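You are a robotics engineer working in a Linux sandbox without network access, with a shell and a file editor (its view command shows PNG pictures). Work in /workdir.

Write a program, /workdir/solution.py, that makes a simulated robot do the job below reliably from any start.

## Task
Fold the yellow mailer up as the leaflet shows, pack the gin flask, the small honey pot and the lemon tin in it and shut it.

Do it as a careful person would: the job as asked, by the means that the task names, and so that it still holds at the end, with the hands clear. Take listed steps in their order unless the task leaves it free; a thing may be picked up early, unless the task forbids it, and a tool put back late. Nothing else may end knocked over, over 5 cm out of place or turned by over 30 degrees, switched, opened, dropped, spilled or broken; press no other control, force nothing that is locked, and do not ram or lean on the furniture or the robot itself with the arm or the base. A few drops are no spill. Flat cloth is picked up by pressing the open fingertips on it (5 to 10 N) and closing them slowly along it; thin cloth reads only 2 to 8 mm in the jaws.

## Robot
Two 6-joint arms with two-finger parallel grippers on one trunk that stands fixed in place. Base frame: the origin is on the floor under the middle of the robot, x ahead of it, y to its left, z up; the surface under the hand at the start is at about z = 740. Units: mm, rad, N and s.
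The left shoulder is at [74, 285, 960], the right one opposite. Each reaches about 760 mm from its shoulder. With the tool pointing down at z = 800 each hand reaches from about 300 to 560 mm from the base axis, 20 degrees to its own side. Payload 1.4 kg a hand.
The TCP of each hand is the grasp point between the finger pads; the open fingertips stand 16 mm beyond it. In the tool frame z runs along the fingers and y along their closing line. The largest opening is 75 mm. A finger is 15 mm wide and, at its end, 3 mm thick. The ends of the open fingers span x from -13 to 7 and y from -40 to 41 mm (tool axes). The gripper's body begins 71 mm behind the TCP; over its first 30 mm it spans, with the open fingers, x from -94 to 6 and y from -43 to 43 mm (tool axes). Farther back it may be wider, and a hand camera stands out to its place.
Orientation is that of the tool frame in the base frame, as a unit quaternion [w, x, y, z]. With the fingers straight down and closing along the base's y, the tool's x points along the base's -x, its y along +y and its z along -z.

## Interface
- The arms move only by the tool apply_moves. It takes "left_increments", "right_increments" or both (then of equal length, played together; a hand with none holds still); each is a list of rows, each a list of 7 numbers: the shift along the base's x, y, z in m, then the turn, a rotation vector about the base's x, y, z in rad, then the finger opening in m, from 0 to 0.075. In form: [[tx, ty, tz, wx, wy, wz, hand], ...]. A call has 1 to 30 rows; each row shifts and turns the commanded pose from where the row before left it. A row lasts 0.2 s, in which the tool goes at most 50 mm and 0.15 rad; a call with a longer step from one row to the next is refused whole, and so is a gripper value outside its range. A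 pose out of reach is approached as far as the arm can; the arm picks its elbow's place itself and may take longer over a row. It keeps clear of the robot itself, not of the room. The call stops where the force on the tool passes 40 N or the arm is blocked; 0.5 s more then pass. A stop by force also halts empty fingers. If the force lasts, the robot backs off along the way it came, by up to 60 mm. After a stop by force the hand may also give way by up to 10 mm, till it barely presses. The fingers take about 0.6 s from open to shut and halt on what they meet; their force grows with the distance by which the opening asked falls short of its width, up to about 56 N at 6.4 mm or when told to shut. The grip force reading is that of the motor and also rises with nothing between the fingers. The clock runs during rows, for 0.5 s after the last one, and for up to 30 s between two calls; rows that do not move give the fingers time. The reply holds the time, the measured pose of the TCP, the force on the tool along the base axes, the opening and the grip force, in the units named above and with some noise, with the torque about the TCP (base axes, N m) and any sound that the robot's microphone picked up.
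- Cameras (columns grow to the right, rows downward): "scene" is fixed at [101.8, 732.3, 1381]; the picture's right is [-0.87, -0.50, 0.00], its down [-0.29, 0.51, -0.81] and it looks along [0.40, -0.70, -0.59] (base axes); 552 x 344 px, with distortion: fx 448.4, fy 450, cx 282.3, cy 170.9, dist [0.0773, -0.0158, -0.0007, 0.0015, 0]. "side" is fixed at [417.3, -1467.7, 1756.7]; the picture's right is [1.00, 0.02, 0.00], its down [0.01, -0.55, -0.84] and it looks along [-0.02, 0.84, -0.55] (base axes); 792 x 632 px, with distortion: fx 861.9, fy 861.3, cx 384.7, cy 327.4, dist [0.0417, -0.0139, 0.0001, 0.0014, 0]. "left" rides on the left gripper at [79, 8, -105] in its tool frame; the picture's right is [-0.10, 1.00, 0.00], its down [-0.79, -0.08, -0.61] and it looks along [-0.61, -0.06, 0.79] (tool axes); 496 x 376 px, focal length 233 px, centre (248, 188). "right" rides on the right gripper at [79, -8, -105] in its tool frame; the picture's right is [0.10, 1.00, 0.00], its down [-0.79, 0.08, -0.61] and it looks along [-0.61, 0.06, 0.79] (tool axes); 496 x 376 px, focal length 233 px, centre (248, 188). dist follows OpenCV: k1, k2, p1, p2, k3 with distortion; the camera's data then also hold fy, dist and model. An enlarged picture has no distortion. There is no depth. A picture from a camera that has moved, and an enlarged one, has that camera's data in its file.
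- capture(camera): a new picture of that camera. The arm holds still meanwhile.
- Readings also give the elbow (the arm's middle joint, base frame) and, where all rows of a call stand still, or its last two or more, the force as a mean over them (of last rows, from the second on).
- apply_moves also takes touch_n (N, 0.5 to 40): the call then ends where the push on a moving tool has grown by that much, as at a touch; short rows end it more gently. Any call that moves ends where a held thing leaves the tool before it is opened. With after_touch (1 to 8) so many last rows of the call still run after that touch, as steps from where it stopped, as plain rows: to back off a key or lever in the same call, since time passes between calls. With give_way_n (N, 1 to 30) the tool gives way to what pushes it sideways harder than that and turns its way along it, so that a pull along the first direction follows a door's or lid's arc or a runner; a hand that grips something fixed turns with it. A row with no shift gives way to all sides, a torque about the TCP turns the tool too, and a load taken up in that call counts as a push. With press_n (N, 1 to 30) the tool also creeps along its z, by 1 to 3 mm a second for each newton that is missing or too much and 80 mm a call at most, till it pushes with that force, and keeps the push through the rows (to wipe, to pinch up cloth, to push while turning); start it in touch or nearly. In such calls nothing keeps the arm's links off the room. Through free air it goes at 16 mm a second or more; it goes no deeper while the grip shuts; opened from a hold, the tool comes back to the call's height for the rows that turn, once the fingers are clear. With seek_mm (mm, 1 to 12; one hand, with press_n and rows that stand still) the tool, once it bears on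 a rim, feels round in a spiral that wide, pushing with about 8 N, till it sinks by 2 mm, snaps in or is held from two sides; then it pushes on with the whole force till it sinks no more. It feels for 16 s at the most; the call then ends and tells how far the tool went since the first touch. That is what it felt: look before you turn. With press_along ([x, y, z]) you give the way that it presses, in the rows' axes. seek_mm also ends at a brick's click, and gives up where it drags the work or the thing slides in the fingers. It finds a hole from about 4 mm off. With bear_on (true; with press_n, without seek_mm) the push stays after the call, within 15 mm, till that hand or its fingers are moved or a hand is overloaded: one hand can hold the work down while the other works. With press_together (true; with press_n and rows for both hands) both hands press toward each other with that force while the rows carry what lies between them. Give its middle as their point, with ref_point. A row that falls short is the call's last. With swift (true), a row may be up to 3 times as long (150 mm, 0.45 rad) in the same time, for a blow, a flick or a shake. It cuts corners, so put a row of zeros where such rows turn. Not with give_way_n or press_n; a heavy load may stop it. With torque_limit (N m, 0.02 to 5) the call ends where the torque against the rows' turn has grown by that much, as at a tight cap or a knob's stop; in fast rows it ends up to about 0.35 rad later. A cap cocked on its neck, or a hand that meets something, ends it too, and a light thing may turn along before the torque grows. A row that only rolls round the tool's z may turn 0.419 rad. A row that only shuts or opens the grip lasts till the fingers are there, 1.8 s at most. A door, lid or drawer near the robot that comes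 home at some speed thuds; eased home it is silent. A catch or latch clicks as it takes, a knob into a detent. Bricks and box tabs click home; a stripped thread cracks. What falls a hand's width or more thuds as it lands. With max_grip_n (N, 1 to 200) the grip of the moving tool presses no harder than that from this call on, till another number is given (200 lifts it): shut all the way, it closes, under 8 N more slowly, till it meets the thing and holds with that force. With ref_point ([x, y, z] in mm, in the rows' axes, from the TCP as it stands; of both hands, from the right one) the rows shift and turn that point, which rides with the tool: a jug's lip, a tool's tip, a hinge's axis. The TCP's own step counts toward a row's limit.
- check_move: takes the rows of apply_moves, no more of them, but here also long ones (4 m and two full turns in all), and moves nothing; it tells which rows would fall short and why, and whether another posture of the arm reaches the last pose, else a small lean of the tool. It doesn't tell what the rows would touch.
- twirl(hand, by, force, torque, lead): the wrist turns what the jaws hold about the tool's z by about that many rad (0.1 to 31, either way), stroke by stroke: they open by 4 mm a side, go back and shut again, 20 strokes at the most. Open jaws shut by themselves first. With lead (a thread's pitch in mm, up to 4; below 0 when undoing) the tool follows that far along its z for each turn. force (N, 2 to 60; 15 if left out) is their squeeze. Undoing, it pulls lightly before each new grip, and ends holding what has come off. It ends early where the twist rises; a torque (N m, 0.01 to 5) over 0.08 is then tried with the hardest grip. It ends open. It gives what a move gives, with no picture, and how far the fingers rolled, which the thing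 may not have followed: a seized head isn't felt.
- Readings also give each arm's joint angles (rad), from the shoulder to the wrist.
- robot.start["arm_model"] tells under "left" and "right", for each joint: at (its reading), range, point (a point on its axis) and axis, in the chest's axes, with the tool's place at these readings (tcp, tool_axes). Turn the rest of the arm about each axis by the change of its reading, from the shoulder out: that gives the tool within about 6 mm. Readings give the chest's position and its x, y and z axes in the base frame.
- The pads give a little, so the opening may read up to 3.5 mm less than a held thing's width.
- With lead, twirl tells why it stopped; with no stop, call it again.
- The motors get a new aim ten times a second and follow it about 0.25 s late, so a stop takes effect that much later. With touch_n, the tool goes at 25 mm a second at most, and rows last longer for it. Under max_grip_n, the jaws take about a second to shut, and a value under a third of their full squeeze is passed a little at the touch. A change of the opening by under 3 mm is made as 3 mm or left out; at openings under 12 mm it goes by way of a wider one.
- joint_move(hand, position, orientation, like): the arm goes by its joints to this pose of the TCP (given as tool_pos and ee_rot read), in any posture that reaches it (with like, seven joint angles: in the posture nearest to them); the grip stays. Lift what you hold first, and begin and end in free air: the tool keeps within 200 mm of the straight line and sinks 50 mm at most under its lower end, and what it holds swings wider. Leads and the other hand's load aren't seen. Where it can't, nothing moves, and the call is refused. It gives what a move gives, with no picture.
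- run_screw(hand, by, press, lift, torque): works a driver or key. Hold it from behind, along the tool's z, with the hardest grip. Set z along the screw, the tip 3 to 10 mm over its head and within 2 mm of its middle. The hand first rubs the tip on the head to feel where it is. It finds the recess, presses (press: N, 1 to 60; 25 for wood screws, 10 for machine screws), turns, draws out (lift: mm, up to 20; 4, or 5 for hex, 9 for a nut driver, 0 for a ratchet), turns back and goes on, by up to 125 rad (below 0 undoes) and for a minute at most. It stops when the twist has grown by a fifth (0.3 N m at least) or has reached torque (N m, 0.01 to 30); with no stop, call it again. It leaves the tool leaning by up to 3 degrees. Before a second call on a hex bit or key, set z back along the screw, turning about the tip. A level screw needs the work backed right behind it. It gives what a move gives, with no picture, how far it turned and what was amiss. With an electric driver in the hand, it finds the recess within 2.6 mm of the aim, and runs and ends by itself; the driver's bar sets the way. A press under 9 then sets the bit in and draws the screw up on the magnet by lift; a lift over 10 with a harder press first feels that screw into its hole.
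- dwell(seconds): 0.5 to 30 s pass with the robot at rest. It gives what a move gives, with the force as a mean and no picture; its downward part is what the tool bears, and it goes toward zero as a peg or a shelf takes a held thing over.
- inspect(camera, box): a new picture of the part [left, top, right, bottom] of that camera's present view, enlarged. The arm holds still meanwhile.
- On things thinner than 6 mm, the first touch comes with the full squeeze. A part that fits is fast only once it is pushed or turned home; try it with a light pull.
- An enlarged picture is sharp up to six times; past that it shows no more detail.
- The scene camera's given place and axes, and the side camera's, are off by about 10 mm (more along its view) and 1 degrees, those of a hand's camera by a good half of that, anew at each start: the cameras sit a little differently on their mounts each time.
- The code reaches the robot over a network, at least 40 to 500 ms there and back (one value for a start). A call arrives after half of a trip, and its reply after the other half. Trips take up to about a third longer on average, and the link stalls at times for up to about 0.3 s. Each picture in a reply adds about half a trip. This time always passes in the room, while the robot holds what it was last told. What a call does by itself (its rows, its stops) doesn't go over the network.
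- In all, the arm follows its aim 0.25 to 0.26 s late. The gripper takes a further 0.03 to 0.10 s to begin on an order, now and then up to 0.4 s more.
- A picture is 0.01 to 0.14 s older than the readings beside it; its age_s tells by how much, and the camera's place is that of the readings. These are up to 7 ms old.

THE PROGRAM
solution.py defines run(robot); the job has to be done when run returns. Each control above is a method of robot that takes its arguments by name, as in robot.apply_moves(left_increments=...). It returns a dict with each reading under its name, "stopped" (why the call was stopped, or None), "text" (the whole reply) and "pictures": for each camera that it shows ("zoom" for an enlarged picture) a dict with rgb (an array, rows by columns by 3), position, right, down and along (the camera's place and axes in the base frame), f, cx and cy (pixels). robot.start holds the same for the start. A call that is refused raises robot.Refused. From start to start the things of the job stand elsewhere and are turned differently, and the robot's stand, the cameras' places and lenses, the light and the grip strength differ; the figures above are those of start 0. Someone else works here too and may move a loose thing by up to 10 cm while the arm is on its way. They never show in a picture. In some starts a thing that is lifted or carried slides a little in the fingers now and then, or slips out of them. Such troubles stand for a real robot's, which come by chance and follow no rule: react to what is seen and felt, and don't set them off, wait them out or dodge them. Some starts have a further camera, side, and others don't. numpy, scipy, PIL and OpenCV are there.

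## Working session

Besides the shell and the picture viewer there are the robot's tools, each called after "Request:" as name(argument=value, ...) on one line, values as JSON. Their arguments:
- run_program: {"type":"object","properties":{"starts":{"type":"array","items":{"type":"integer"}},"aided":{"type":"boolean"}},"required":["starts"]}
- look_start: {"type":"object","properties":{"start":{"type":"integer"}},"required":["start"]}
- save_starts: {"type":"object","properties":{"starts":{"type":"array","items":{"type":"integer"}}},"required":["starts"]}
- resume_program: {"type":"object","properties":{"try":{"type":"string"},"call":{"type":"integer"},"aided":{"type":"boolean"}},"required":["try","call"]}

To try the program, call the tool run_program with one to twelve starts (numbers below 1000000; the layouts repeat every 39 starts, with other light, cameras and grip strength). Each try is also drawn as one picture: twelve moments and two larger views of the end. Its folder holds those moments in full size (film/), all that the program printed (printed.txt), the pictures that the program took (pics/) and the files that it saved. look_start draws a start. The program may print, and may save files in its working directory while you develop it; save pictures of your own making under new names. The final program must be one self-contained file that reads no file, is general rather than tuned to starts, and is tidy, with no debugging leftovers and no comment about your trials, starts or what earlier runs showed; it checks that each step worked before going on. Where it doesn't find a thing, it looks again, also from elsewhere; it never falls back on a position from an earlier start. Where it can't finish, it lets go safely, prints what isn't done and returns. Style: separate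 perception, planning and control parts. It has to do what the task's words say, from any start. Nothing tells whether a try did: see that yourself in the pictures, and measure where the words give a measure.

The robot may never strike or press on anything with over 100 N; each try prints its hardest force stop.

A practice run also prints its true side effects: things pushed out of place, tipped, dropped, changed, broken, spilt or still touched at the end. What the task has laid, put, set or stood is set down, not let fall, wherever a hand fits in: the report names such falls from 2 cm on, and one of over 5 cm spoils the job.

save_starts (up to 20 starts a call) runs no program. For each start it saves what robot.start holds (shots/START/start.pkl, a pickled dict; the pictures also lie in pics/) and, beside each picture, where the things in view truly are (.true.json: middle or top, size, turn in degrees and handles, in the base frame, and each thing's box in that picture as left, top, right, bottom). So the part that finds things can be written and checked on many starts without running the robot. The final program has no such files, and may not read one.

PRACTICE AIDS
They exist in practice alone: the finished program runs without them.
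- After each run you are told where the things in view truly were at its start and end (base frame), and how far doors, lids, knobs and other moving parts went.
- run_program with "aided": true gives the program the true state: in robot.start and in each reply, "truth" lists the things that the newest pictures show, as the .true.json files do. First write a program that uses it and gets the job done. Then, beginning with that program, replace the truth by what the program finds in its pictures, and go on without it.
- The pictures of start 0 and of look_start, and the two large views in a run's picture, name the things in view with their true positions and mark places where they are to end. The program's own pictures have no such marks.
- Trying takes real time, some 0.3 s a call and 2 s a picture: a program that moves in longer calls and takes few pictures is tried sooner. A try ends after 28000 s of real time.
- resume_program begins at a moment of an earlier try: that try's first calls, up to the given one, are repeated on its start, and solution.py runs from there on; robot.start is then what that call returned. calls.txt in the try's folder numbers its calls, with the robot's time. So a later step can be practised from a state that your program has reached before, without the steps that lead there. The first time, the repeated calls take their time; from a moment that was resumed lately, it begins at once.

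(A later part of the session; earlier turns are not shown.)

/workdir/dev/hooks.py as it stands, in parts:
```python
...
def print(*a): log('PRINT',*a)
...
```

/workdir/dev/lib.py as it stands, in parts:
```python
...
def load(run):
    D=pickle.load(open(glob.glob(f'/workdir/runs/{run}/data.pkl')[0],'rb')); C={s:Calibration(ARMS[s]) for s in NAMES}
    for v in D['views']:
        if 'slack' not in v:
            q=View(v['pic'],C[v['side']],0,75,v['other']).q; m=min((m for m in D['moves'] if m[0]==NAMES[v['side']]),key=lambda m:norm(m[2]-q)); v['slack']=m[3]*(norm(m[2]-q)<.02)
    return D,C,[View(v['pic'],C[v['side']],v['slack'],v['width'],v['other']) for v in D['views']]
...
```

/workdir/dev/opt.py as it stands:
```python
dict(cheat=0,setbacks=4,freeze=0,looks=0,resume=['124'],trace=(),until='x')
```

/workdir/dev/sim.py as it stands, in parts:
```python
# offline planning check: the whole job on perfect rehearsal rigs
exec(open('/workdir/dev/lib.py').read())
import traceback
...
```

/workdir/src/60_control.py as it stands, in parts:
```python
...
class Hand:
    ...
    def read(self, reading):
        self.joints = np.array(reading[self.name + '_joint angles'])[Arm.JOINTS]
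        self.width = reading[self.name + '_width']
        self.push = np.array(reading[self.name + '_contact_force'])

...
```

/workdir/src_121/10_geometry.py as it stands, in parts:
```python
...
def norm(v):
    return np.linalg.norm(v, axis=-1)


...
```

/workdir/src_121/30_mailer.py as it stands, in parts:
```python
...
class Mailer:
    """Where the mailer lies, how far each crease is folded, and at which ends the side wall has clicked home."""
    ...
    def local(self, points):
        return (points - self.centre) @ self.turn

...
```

```bash
cd /workdir; for k in 1 8 9 19 23 26 2 4; do echo "== $k"; grep -m1 -B1 -A3 "DO shut_lid" runs/124_start$k/log.txt | grep -v "^!\|  at" | sed 's/flask.*\(pot\)/\1/' | cut -c1-150; done
```

```text
== 1
 665 v169 STOCK q0.95 [402.  -3. -90.] err[ 3.  -3.2 -0.4]  | lid=-1 tuck=33 wR=92 wL=92 pot[-29. -23.  18.] tin[ 48. -17.  10.]
665 DO shut_lid s=1 s=32 t=14 0.2s
 712 v174 STOCK q0.99 [399.  -6. -93.] err[ 3.3 -2.4 -0.2]  | lid=39 tuck=81 wR=89 wL=88 pot[-29. -23.  18.] tin[ 47. -16.  10.]
PRINT Setback while trying to shut the lid: no way was found to shut the lid.
== 8
 695 v178 STOCK q0.95 [398.  -1. -92.] err[ 3.5 -1.2 -0.2] wL=92/101 | lid=-1 tuck=33 wR=94 wL=101 pot[-38. -24.  18.] tin[ 48. -18.  10.]
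695 DO shut_lid s=1 s=32 t=14 0.2s
 744 v183 STOCK q0.99 [398.  -3. -93.] err[ 3.4 -1.1 -0.5]  | lid=41 tuck=79 wR=89 wL=89 pot[-38. -25.  18.] tin[ 48. -18.  10.]
PRINT Setback while trying to shut the lid: no way was found to shut the lid.
== 9
 565 v113 STOCK q0.96 [401.  -1. -88.] err[-0.9 -1.1  0.2]  | lid=-1 tuck=33 wR=92 wL=92 pot[ 38. -25.  18.] tin[-45. -22.  10.]
565 DO shut_lid s=1 s=32 t=14 0.2s
 619 v118 STOCK q0.98 [360. -12. -88.] err[-1.5 -1.5 -0.2]  | lid=20 tuck=78 wR=88 wL=91 pot[ 40. -28.  18.] tin[-45. -23.  10.]
PRINT Setback while trying to shut the lid: no way was found to shut the lid.
== 19
 706 v179 STOCK q0.96 [400.   8. 271.] err[-0.5 -0.5 -0. ]  | lid=-1 tuck=33 wR=93 wL=92 pot[-38. -24.  18.] tin[ 45. -18.  10.]
706 DO shut_lid s=1 s=32 t=14 0.2s
 758 v184 STOCK q0.99 [403.   5. 269.] err[-0.2  0.8  0.1]  | lid=48 tuck=61 wR=89 wL=89 pot[-37. -23.  18.] tin[ 46. -17.  10.]
PRINT Setback while trying to shut the lid: no way was found to shut the lid.
== 23
 729 v159 STOCK q0.97 [409.  -3. -88.] err[-2.2 -1.2  0.3] wL=92/101 | lid=-1 tuck=32 wR=92 wL=101 pot[ 36. -26.  18.] tin[-46. -24.  10.]
729 DO shut_lid s=1 s=32 t=14 0.2s
  741 v161 look pinch_wing l q0.49/171 d[ -2.9 -12.   -0.3] tip[0. 0. 0.] err[-1.3 -6.5  2.9] wR=92/87 wL=92/101
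 779 v164 STOCK q0.98 [407.  -2. -89.] err[-1.5 -2.4 -0.1]  | lid=47 tuck=67 wR=89 wL=94 pot[ 36. -27.  18.] tin[-46. -24.  10.]
PRINT Setback while trying to shut the lid: no way was found to shut the lid.
== 26
 646 v149 STOCK q0.96 [406.   5. -89.] err[ 1.2  0.5 -0.1] wR=92/101 wL=92/101 | lid=-1 tuck=33 wR=101 wL=101 pot[ 38. -29.  18.] tin[-47. -22.  10.]
646 DO shut_lid s=1 s=32 t=14 0.2s
 696 v154 STOCK q0.99 [408.   3. -89.] err[1.4 0.4 0.3]  | lid=47 tuck=66 wR=89 wL=89 pot[ 37. -29.  18.] tin[-48. -23.  10.]
PRINT Setback while trying to shut the lid: no way was found to shut the lid.
== 2
 625 v136 STOCK q0.96 [403.  -0. -89.] err[-0.5 -1.8  0.1]  | lid=-1 tuck=32 wR=94 wL=93 pot[-36. -24.  18.] tin[ 47. -19.  10.]
625 DO shut_lid s=1 s=32 t=14 0.2s
 678 v141 STOCK q0.99 [405.  -4. -91.] err[-0.3 -2.  -0.1] tuck=107/102 | lid=73 tuck=102 wR=88 wL=88 pot[-36. -24.  18.] tin[ 48. -19.  10.]
678 DO press_lid s=1 0.0s
 687 v144 STOCK q0.99 [405.  -3. -91.] err[-0.4 -1.7 -0.1] tuck=107/102 | lid=73 tuck=102 wR=88 wL=89 pot[-36. -24.  18.] tin[ 48. -19.  10.]
== 4
 612 v122 STOCK q0.96 [400.  -3. -91.] err[-1.7 -1.5 -0.1] wR=92/101 wL=92/101 | lid=-1 tuck=32 wR=101 wL=101 pot[-37. -28.  18.] tin[ 48. -15.  10.]
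612 DO shut_lid s=1 s=32 t=14 0.2s
  615 v123 look pinch_wing r q0.53/190 d[2.6 5.5 1.9] tip[0. 0. 0.] err[1.  4.1 1.9] wR=92/101 wL=92/101
 660 v127 STOCK q0.98 [403.  -6. -92.] err[-1.5 -0.4  0.2]  | lid=66 tuck=104 wR=88 wL=89 pot[-37. -28.  18.] tin[ 49. -16.  10.]
660 DO press_lid s=1 0.0s
```

```bash
cd /workdir; echo "dict(cheat=0,setbacks=1,freeze=1,looks=1,resume=['124'],trace=('grip_tuck','lower_lid','tuck_in'),until='press the lid home')" > dev/opt.py; cat > tr.sh <<'E'
#!/bin/bash
# ./tr.sh RUN : trace lines only
for d in runs/$1_start*; do echo "== ${d#*_}"; sed 's/front=9[01] back=9[01] //; s/[fb]e[RL]=90 //g; s/o[RL]=90 t[RL]=[78][0-9] i[RL]=[0-9]* //g; s/flask\[.*//' $d/log.txt | grep "${2:-^  \. \|STOCK\|STOP\|PRINT\|look grip}" | head -${3:-30} | cut -c1-120; done
E
chmod +x tr.sh
```

```text
(no output)
```

Request:
resume_program(try="124_start26", call=646, aided=true)

```text
start 26: the program ran to its end; ended at 1629 s after 49 calls; force stops 0; side effects: none; picture: runs/125_start26/film.png
truly, at the start (base frame, mm): yellow mailer middle [440.0, -12.0, 741.0], turned -90.0 degrees; gin flask middle [458.0, 438.0, 751.0], turned 159.0 degrees; yellow mailer inside top [444.0, -12.0, 743.0], turned -90.0 degrees; small honey pot middle [481.0, -294.0, 756.0], turned 135.0 degrees; lemon tin middle [652.0, -184.0, 749.0], turned -98.0 degrees; yellow mailer right front ear middle [359.0, -126.0, 741.0], turned to -0.0 degrees (shut 90.0, open 0.0); yellow mailer left front ear middle [357.0, 101.0, 741.0], turned to -0.0 degrees (shut 90.0, open 0.0); yellow mailer right outer wall middle [441.0, -135.0, 741.0], turned to -0.0 degrees (shut 90.0, open 0.0); yellow mailer right wall top middle [441.0, -167.0, 741.0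], turned to 0.0 degrees (shut 90.0, open 0.0); yellow mailer front wall middle [357.0, -13.0, 741.0], turned to -0.0 degrees (shut 90.0, open 0.0); yellow mailer right inner wall middle [441.0, -199.0, 741.0], turned to 0.0 degrees (shut 90.0, open 0.0); yellow mailer left outer wall middle [439.0, 110.0, 741.0], turned to -0.0 degrees (shut 90.0, open 0.0); yellow mailer left wall top middle [439.0, 143.0, 741.0], turned to 0.0 degrees (shut 90.0, open 0.0); yellow mailer left inner wall middle [439.0, 175.0, 741.0], turned to 0.0 degrees (shut 90.0, open 0.0); yellow mailer right back ear middle [522.0, -125.0, 741.0], turned to 0.0 degrees (shut 90.0, open 0.0); yellow mailer back wall middle [523.0, -12.0, 741.0], turned to -0.0 degrees (shut 90.0, open 0.0)
truly, at the end (base frame, mm): yellow mailer middle [405.0, 4.0, 741.0], turned -91.0 degrees; gin flask middle [424.0, -14.0, 754.0], turned -3.0 degrees; yellow mailer inside top [409.0, 4.0, 743.0], turned -91.0 degrees; small honey pot middle [376.0, -34.0, 759.0], turned 117.0 degrees; lemon tin middle [383.0, 51.0, 752.0], turned -114.0 degrees; yellow mailer right wall top middle [405.0, -87.0, 800.0], turned to 82.0 degrees (shut 90.0, open 0.0); yellow mailer left wall top middle [406.0, 94.0, 800.0], turned to 81.9 degrees (shut 90.0, open 0.0); yellow mailer right front ear middle [374.0, -86.0, 769.0], turned to 89.5 degrees (shut 90.0, open 0.0); yellow mailer left front ear middle [375.0, 94.0, 769.0], turned to 89.5 degrees (shut 90.0, open 0.0); yellow mailer right lid wing middle [405.0, -79.0, 776.0], turned to 89.1 degrees (shut 90.0, open 0.0); yellow mailer left lid wing middle [407.0, 86.0, 776.0], turned to 89.1 degrees (shut 90.0, open 0.0); yellow mailer left outer wall middle [406.0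, 97.0, 771.0], turned to 89.6 degrees (shut 90.0, open 0.0); yellow mailer right outer wall middle [405.0, -90.0, 771.0], turned to 89.6 degrees (shut 90.0, open 0.0); yellow mailer right inner wall middle [405.0, -83.0, 772.0], turned to 97.2 degrees (shut 90.0, open 0.0); yellow mailer left inner wall middle [406.0, 90.0, 772.0], turned to 97.3 degrees (shut 90.0, open 0.0); yellow mailer left back ear middle [436.0, 93.0, 769.0], turned to 89.5 degrees (shut 90.0, open 0.0)
truly, parts that move: yellow mailer right front ear turns from 90 (shut) to 0 (open) degrees: -0 at the start, -0 to 172 on the way, 89.5 at the end; yellow mailer left front ear turns from 90 (shut) to 0 (open) degrees: -0 at the start, -0 to 172 on the way, 89.5 at the end; yellow mailer right outer wall turns from 90 (shut) to 0 (open) degrees: -0 at the start, -0 to 90.5 on the way, 89.6 at the end; yellow mailer right wall top turns from 90 (shut) to 0 (open) degrees: 0 at the start, 0 to 99 on the way, 82 at the end; yellow mailer front wall turns from 90 (shut) to 0 (open) degrees: -0 at the start, -0.1 to 92.5 on the way, 89.1 at the end; yellow mailer right inner wall turns from 90 (shut) to 0 (open) degrees: 0 at the start, 0 to 112.6 on the way, 97.2 at the end; yellow mailer left outer wall turns from 90 (shut) to 0 (open) degrees: -0 at the start, -0 to 90.5 on the way, 89.6 at the end; yellow mailer left wall top turns from 90 (shut) to 0 (open) degrees: 0 at the start, 0 to 98.8 on the way, 81.9 at the end
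```

Request:
resume_program(try="124_start9", call=565, aided=true)

```text
start 9: the program ran to its end; ended at 1431 s after 54 calls; force stops 0; side effects: none; picture: runs/126_start9/film.png
truly, at the start (base frame, mm): yellow mailer middle [410.0, 96.0, 741.0], turned -109.0 degrees; gin flask middle [415.0, 417.0, 751.0], turned 67.0 degrees; yellow mailer inside top [414.0, 95.0, 743.0], turned -109.0 degrees; small honey pot middle [317.0, -305.0, 756.0], turned -50.0 degrees; lemon tin middle [332.0, -223.0, 749.0], turned 72.0 degrees; yellow mailer front wall middle [332.0, 123.0, 741.0], turned to 0.0 degrees (shut 90.0, open 0.0); yellow mailer left front ear middle [370.0, 230.0, 741.0], turned to -0.0 degrees (shut 90.0, open 0.0); yellow mailer left outer wall middle [450.0, 212.0, 741.0], turned to -0.0 degrees (shut 90.0, open 0.0); yellow mailer left wall top middle [461.0, 242.0, 741.0], turned to 0.0 degrees (shut 90.0, open 0.0); yellow mailer left inner wall middle [471.0, 272.0, 741.0], turned to 0.0 degrees (shut 90.0, open 0.0); yellow mailer back wall middle [489.0, 69.0, 741.0], turned to -0.0 degrees (shut 90.0, open 0.0); yellow mailer right front ear middle [296.0, 15.0, 741.0], turned to -0.0 degrees (shut 90.0, open 0.0); yellow mailer left back ear middle [524.0, 177.0, 741.0], turned to 0.0 degrees (shut 90.0, open 0.0); yellow mailer right inner wall middle [349.0, -80.0, 741.0], turned to 0.0 degrees (shut 90.0, open 0.0); yellow mailer right wall top middle [359.0, -50.0, 741.0], turned to 0.0 degrees (shut 90.0, open 0.0); yellow mailer right outer wall middle [370.0, -20.0, 741.0], turned to -0.0 degrees (shut 90.0, open 0.0)
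truly, at the end (base frame, mm): yellow mailer middle [407.0, 1.0, 741.0], turned -89.0 degrees; gin flask middle [430.0, -11.0, 754.0], turned 1.0 degrees; yellow mailer inside top [411.0, 1.0, 743.0], turned -89.0 degrees; small honey pot middle [382.0, -38.0, 759.0], turned -64.0 degrees; lemon tin middle [384.0, 45.0, 752.0], turned 59.0 degrees; yellow mailer left lid wing middle [404.0, 82.0, 819.0], turned to 90.8 degrees (shut 90.0, open 0.0); yellow mailer right lid wing middle [408.0, -82.0, 819.0], turned to 88.8 degrees (shut 90.0, open 0.0); yellow mailer left wall top middle [405.0, 91.0, 800.0], turned to 80.0 degrees (shut 90.0, open 0.0); yellow mailer tuck flap middle [358.0, -1.0, 859.0], turned to 62.7 degrees (shut 90.0, open 0.0); yellow mailer right wall top middle [409.0, -90.0, 800.0], turned to 80.6 degrees (shut 90.0, open 0.0); yellow mailer left front ear middle [375.0, 90.0, 769.0], turned to 89.5 degrees (shut 90.0, open 0.0); yellow mailer right front ear middle [380.0, -90.0, 769.0], turned to 89.5 degrees (shut 90.0, open 0.0); yellow mailer left outer wall middle [405.0, 94.0, 771.0], turned to 89.6 degrees (shut 90.0, open 0.0); yellow mailer left inner wall middle [405.0, 87.0, 772.0], turned to 99.2 degrees (shut 90.0, open 0.0); yellow mailer right outer wall middle [410.0, -93.0, 771.0], turned to 89.6 degrees (shut 90.0, open 0.0); yellow mailer right inner wall middle [409.0, -86.0, 772.0], turned to 98.6 degrees (shut 90.0, open 0.0)
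truly, parts that move: yellow mailer front wall turns from 90 (shut) to 0 (open) degrees: 0 at the start, 0 to 92.6 on the way, 90.8 at the end; yellow mailer left front ear turns from 90 (shut) to 0 (open) degrees: -0 at the start, -0 to 172 on the way, 89.5 at the end; yellow mailer left outer wall turns from 90 (shut) to 0 (open) degrees: -0 at the start, -0.1 to 90.5 on the way, 89.6 at the end; yellow mailer left wall top turns from 90 (shut) to 0 (open) degrees: 0 at the start, 0 to 99 on the way, 80 at the end; yellow mailer left inner wall turns from 90 (shut) to 0 (open) degrees: 0 at the start, 0 to 109.7 on the way, 99.2 at the end; yellow mailer back wall turns from 90 (shut) to 0 (open) degrees: -0 at the start, -0 to 91.3 on the way, 91.3 at the end; yellow mailer right front ear turns from 90 (shut) to 0 (open) degrees: -0 at the start, -0 to 172 on the way, 89.5 at the end; yellow mailer left back ear turns from 90 (shut) to 0 (open) degrees: 0 at the start, 0 to 172 on the way, 89.5 at the end
```

```bash
cd /workdir; ./tr.sh 125; ./tr.sh 126
```

```text
== start26
  667 v2 look grip_tuck r q0.98/185 d[0.6 0.2 2.5] tip[-0.1  0.3 -0.3] err[-1.8  3.6  1.3] 
  . 670 grip_tuc r -4,53,191 lag 0,-3,2 w31.0 box 2,-4,-1 tuck=38 wR=88 wL=88
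  . 671 grip_tuc r -4,53,191 lag 0,-6,-2 w37.0  tuck=42
  . 672 grip_tuc r -4,52,187 lag 0,-7,-5 w41.9  tuck=52
  . 673 grip_tuc r -5,50,182 lag 1,-6,-9 w44.9  tuck=62
  . 674 grip_tuc r -5,47,171 lag 0,-4,-7 w45.0  tuck=78
  . 675 grip_tuc r -5,46,162 lag 0,-4,-7 w45.0  tuck=92
  . 676 grip_tuc r -4,45,157 lag 0,-4,-11 w39.2  tuck=100
  . 677 grip_tuc r -4,43,156 lag 0,-3,-13 w32.5  tuck=103
  . 683 lower_li r -3,18,130 lag -1,-4,-1 w33.5 box 2,-2,-2 back=91 lid=13 tuck=129
  . 684 lower_li r -3,4,121 lag -1,-6,-4 w33.5  lid=23 tuck=131
  . 685 lower_li r -4,-8,112 lag -0,-5,-7 w33.5  lid=35
  . 686 lower_li r -3,-18,98 lag -1,-3,-7 w33.7  lid=47
  . 687 lower_li r -4,-25,79 lag -0,-1,-3 w33.8  lid=62
  . 688 tuck_in r -6,-34,82 lag 1,-8,-7 w57.9  tuck=105
  . 689 tuck_in r -5,-41,64 lag 1,-7,-1 w61.0  lid=82 tuck=97
  . 690 tuck_in r -3,-43,54 lag -1,-5,3 w61.0  lid=91 tuck=88 wR=89
  . 691 tuck_in r -2,-48,106 lag -2,-1,2 w60.9 
 695 v4 STOCK q0.99 [408.   5. -90.] err[ 1.7 -0.   0.2]  | lid=91 tuck=88 wR=89 wL=89 
PRINT The mailer is folded, packed and shut.
== start9
  589 v2 look grip_tuck r q0.97/195 d[-0.8  0.1  0.3] tip[ 0.4  0.3 -0.5] err[-3.2 -0.4  0.9] 
  . 594 grip_tuc r -3,55,194 lag -1,-3,1 w30.0 box 3,0,-1 tuck=36 wR=88 wL=91
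  . 595 grip_tuc r -4,53,192 lag -1,-5,-2 w35.9  tuck=42
  . 596 grip_tuc r -5,52,188 lag 1,-6,-6 w40.9  tuck=51
  . 597 grip_tuc r -5,52,184 lag 0,-7,-9 w44.8  tuck=59
  . 598 grip_tuc r -4,48,172 lag -0,-5,-8 w44.8  tuck=77
  . 599 grip_tuc r -4,47,163 lag 0,-5,-8 w45.0  tuck=89
  . 600 grip_tuc r -4,47,151 lag -0,-5,-5 w39.1  tuck=113
  . 601 grip_tuc r -5,46,150 lag 0,-6,-7 w33.2  tuck=118
  . 607 lower_li r -4,17,131 lag -0,-2,-1 w33.6  lid=14 tuck=127
  . 608 lower_li r -4,1,121 lag 0,-3,-3 w33.6  lid=27
  . 609 lower_li r -5,-12,109 lag 1,-1,-4 w33.8  lid=39
  . 610 lower_li r -5,-21,96 lag 1,-0,-5 w33.8  lid=50
  . 611 lower_li r -5,-27,81 lag 1,1,-5 w34.0  lid=61
  . 612 tuck_in r -7,-37,83 lag 2,-6,-7 w58.0  tuck=89
  . 613 tuck_in r -5,-45,65 lag 1,-3,-1 w61.2  lid=81 tuck=74
  . 614 tuck_in r -5,-47,59 lag 0,-1,-2 w61.2  front=91 lid=85 tuck=58
  . 615 tuck_in r -3,-47,110 lag -1,-2,-2 w61.2  lid=51 tuck=63
 619 v4 STOCK q0.99 [401.  -3. -89.] err[-0.1 -0.9 -0.1]  | lid=47 tuck=63 wR=89 wL=91 
PRINT Setback while trying to shut the lid: no way was found to shut the lid.
```

```bash
cd /workdir; cat > /tmp/a.py <<'E'
exec(open('/workdir/dev/lib.py').read())
for k in 1,8,9,2,4,19,23,26:
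    D=pickle.load(open(f'/workdir/runs/124_start{k}/data.pkl','rb'))
    v=[v for v in D['views'] if v['who'].startswith('grip_tuck')][0]; T=Mailer(*v['T']); nxt=D['views'][D['views'].index(v)+1] if 0 else [u for u in D['views'] if u['n']>v['n']][0]; M=Mailer(*nxt['M'])
    C=[c for c in D['cmd'] if c[9] in('grip_tuck','lower_lid','tuck_in') and not c[2]][:16]
    print(k,'err',T.local(M.centre)[:2].round(),' '.join('%d,%d/%d'%(*(c[8]@T.turn)[1:].round(),round(norm(c[7])))+('|' if i in(7,12) else '') for i,c in enumerate(C)))
E
python3 /tmp/a.py
```

```text
1 err [2. 1.] -2,2/0 -3,-2/0 -6,-4/0 -7,-7/1 -4,-8/2 -5,-8/3 -5,-14/5 -3,-17/5| -4,1/4 -10,-3/3 -9,-6/2 -7,-8/2 -5,-7/2| -22,-18/2 -23,-11/4 -20,-10/10
8 err [1. 1.] -2,3/0 -6,-2/0 -6,-5/0 -7,-9/1 -4,-7/2 -5,-8/3 -4,-8/5 -4,-3/4| -7,3/4 -9,-1/3 -8,-3/2 -7,-4/2 -5,-6/2| -8,-6/2 -8,-9/4 -8,-15/10
9 err [-3. -2.] -3,0/0 -5,-3/0 -6,-6/0 -7,-9/1 -4,-8/3 -5,-8/4 -6,-4/6 -6,-5/4| -5,2/4 -9,-2/3 -8,-6/2 -6,-8/2 -3,-9/2| -20,-21/2 -31,-25/4 -34,-20/10
2 err [-3.  1.] -1,-2/0 -3,-5/0 -5,-5/1 -6,-7/2 -4,-7/3 -5,-8/4 -5,-13/6 -3,-16/5| -3,-3/4 -2,-5/3 -1,-7/2 1,-8/2 2,-4/2| -8,-8/2 -7,-10/4 -7,-17/10
4 err [-3.  1.] -2,-1/0 -4,-4/0 -7,-5/1 -7,-8/1 -5,-8/3 -6,-8/4 -7,-3/5 -6,-6/4| -4,-1/4 -5,-4/3 -3,-5/2 -2,-6/2 -1,-7/2| -7,-6/2 -8,-10/4 -8,-16/10
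19 err [1. 2.] -2,-1/0 -4,-5/0 -6,-4/1 -5,-6/1 -4,-8/2 -5,-8/4 -4,-15/5 -3,-17/6| -3,-3/4 -4,-6/3 -2,-5/2 0,-5/2 1,-2/2| -9,-9/2 -4,-1/4 -4,-3/10
23 err [-2. -3.] -2,3/0 -4,-1/0 -6,-5/0 -9,-6/1 -9,-10/2 -8,-10/3 -10,-6/5 -3,-2/4| -4,0/4 -8,-5/3 -7,-7/2 -5,-8/2 -4,-6/2| -10,-8/2 -6,-2/4 -5,-3/10
26 err [-2.  3.] -2,0/0 -5,-4/0 -6,-5/0 -6,-8/1 -4,-6/3 -5,-8/4 -5,-9/5 -4,-4/4| -5,1/4 -11,-4/3 -9,-7/2 -8,-9/2 -5,-6/2| -9,-6/2 -7,-2/4 -6,-3/10
```

```bash
cd /workdir; wc -l src/*.py; cat dev/opt.py; cat src/80_lid.py
```

```text
   116 src/10_geometry.py
   112 src/20_arm.py
   164 src/30_mailer.py
   382 src/40_vision.py
    57 src/42_track.py
   149 src/45_find.py
   392 src/50_plan.py
   431 src/60_control.py
   101 src/70_survey.py
    51 src/72_things.py
    96 src/74_flat.py
   162 src/76_walls.py
    61 src/78_pack.py
   141 src/80_lid.py
   218 src/90_job.py
  2633 total
dict(cheat=0,setbacks=1,freeze=1,looks=1,resume=['124'],trace=('grip_tuck','lower_lid','tuck_in'),until='press the lid home')


# ======================================================================================
# Skills: creasing the wings and the tuck flap, and shutting the lid
# ======================================================================================

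TUCK_HELD, RELEASE_ANGLE = 126, 68


def pinch_wing(stance):
    def aim():
        return on_wing(stance.angle('wing'), stance.angle('lid'), max(12, stance.angle('wing')), width=40)

    stance.approach(lambda: aim().back(50), {'wing': 5})
    stance.move(aim(), step=12)
    stance.pinch(0.8, 5.5, 'a wing')
    stance.expect({'wing': max(12, stance.angle('wing'))})


def twist_wings(rig):
    """Crease both wings at once, so that the twists cancel and the tray stays put."""
    stances = Stance(rig, RIGHT), Stance(rig, LEFT)
    for stance in stances:
        pinch_wing(stance)
    together(rig, {stance: [on_wing(fold, stance.angle('lid')) for fold, in between([[stance.angle('wing')], [88], [55]], (6, 3))]
                   for stance in stances}, step=8)
    for stance in stances:
        stance.release(26, 45)
        stance.expect({'wing': 43})


def fold_wing(rig, side):
    """Squeeze a creased wing against the lid, so far that it springs back to stand just past square."""
    worker, holder = Stance(rig, side), Stance(rig, -side)
    pinch_side(holder)
    holder.move(Goal(force=-5 * Z))

    def aim():
        return round_wing(worker.angle('wing') - 13, worker.angle('lid'), 12)

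    worker.approach(lambda: aim().moved(38 * X), {'wing': 5}, 2, exact=False)
    worker.move(aim(), free=True)
    rig.settle(side)
    start, lid = worker.angle('wing'), worker.angle('lid')
    worker.move(*[round_wing(fold, lid, np.interp(fold, (125, 165), (14, CARD / 2)),
                             force=-np.interp(fold, (45, 90, 135, 165), (0, 2.5, 2.5, 1)) * X)
                  for fold in np.linspace(start, 165, 9)], step=8)
    worker.pinch(2.8, 14, 'the folded wing')
    worker.move(*[round_wing(fold, lid, 6, force=NO_FORCE) for fold in (160, 140, 120, 100)],
                round_wing(80, lid, 8).moved(40 * X), step=10)
    worker.expect({'wing': 92})
    holder.release(30, 45)


def twist_tuck(rig, side):
    """Crease the tuck flap, while the other hand steadies the lid by a wing."""
    worker, holder = Stance(rig, side), Stance(rig, -side)
    pinch_wing(holder)

    def aim():
        return on_tuck(worker.angle('tuck'), worker.angle('lid'), max(22, worker.angle('tuck')), width=50)

    worker.approach(lambda: aim().moved((0, -8, 35)), shift=2)
    worker.move(aim(), step=12)
    worker.pinch(0.8, 5.5, 'the tuck flap')
    keys = (45, -3), (70, -8), (96, -14), (78, -7), (60, 0)
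    together(rig, {worker: [on_tuck(*key) for key in keys], holder: [on_wing(holder.angle('wing'), lid) for _, lid in keys]}, step=8)
    worker.release(50, 45)
    worker.expect({'tuck': 44, 'lid': 0})
    holder.release(26, 45)


def pinch_wing_square(stance):
    """Set a wing square: farther out it lands on the side wall, farther in the tuck flap lands on it."""
    def aim():
        return on_wing(90, stance.angle('lid'), at=(104, 160), slant=76, width=36)

    stance.approach(lambda: aim().back(55))
    stance.move(aim(), step=12)
    stance.pinch(0.8, 5.5, 'a wing')


def grip_tuck(worker, slant, tilt):
    """Fold the tuck flap past square and hold it so against the lid.

    Creased any further, it would not spring against the front wall, and it is that which keeps the lid shut.
    """
    def aim():
        return round_tuck(min(90, worker.angle('tuck')) - 18, worker.angle('lid'), 16, slant, 0)

    worker.approach(lambda: aim().back(35), {'tuck': 5, 'lid': 4}, 2, exact=False)
    worker.move(aim(), free=True)
    worker.rig.settle(worker.side)
    start, lid = worker.angle('tuck'), worker.angle('lid')
    way = unit(about(X, lid) @ vec(0, 0.3, -1))
    force = worker.follow([(round_tuck(fold, lid, np.interp(fold, (90, 120), (12, 5)), slant, np.interp(fold, (70, 120), (0, tilt))), way)
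                           for fold in np.linspace(start, TUCK_HELD - 8, 7)], most=10)
    worker.move(round_tuck(TUCK_HELD, lid, CARD / 2, slant, tilt, force=0.7 * force * way), step=4, hold=2)
    worker.expect({'tuck': TUCK_HELD})


def lower_lid(worker, slant, tilt):
    """Swing the lid down in stages, until the held tuck flap is behind the front wall."""
    start = worker.angle('lid')
    stages = [start] + [lid for lid in (20, 34, 46, 57) if lid > start + 5] + [RELEASE_ANGLE]
    for begin, end in zip(stages, stages[1:]):
        worker.move(*[round_tuck(TUCK_HELD, lid, CARD / 2, slant, np.interp(lid, (start, start + 20), (tilt, 26)),
                                 force=about(X, lid) @ vec(0, -1.5, -np.interp(lid, (20, 55), (4, 0))))
                      for lid in np.linspace(begin, end, 4)[1:]], step=6, hold=1)
        worker.expect({'lid': end})
        worker.rig.require(worker.lag()[2] > -12, 'a wing caught on a side wall')


def tuck_in(worker, slant):
    """Keep the lid down with the rear finger while the front one lets the tuck flap go, and press the lid home."""
    for keys in (((70, 35, 42, 2), (71, 45, 50, 2), (72, 55, 58, 2)), ((78, 66, 60, 3), (85, 76, 60, 4)), ((90, 84, 60, 6), (92, 86, 60, 10))):
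        worker.move(*[behind_lid(lid, 184, CARD / 2, slant, tilt, width, force=-weight * Z) for lid, tilt, width, weight in keys], step=5, hold=2)
    worker.move(behind_lid(90, 184, CARD / 2, slant, 86, 60, force=NO_FORCE), behind_lid(90, 184, 50, slant, 86, 60), step=10)
    worker.expect({'lid': 90, 'tuck': 90})


def shut_lid(rig, side, slant, tilt):
    """Set the wings square, take the lid with the tuck flap folded in, and lower it home."""
    worker, holder = Stance(rig, side), Stance(rig, -side)
    pinch_wing_square(worker)
    worker.release(20, 55)
    pinch_wing_square(holder)
    grip_tuck(worker, slant, tilt)
    holder.release(20, 55)
    rest(rig, -side)
    lower_lid(worker, slant, tilt)
    tuck_in(worker, slant)


def press_lid(rig, side):
    """Press home a lid that stands ajar with its tuck flap inside."""
    presser = Stance(rig, side)
    presser.approach(lambda: on_lid(min(90, presser.angle('lid')), 35), {'lid': 5}, 2)
    presser.move(*[on_lid(lid, weight=weight) for lid, weight in ((78, 3), (85, 5), (90, 7), (92, 12))], step=5, hold=3)
    presser.move(on_lid(90), on_lid(90, 50), step=10)
    presser.expect({'lid': 90, 'tuck': 90})
```

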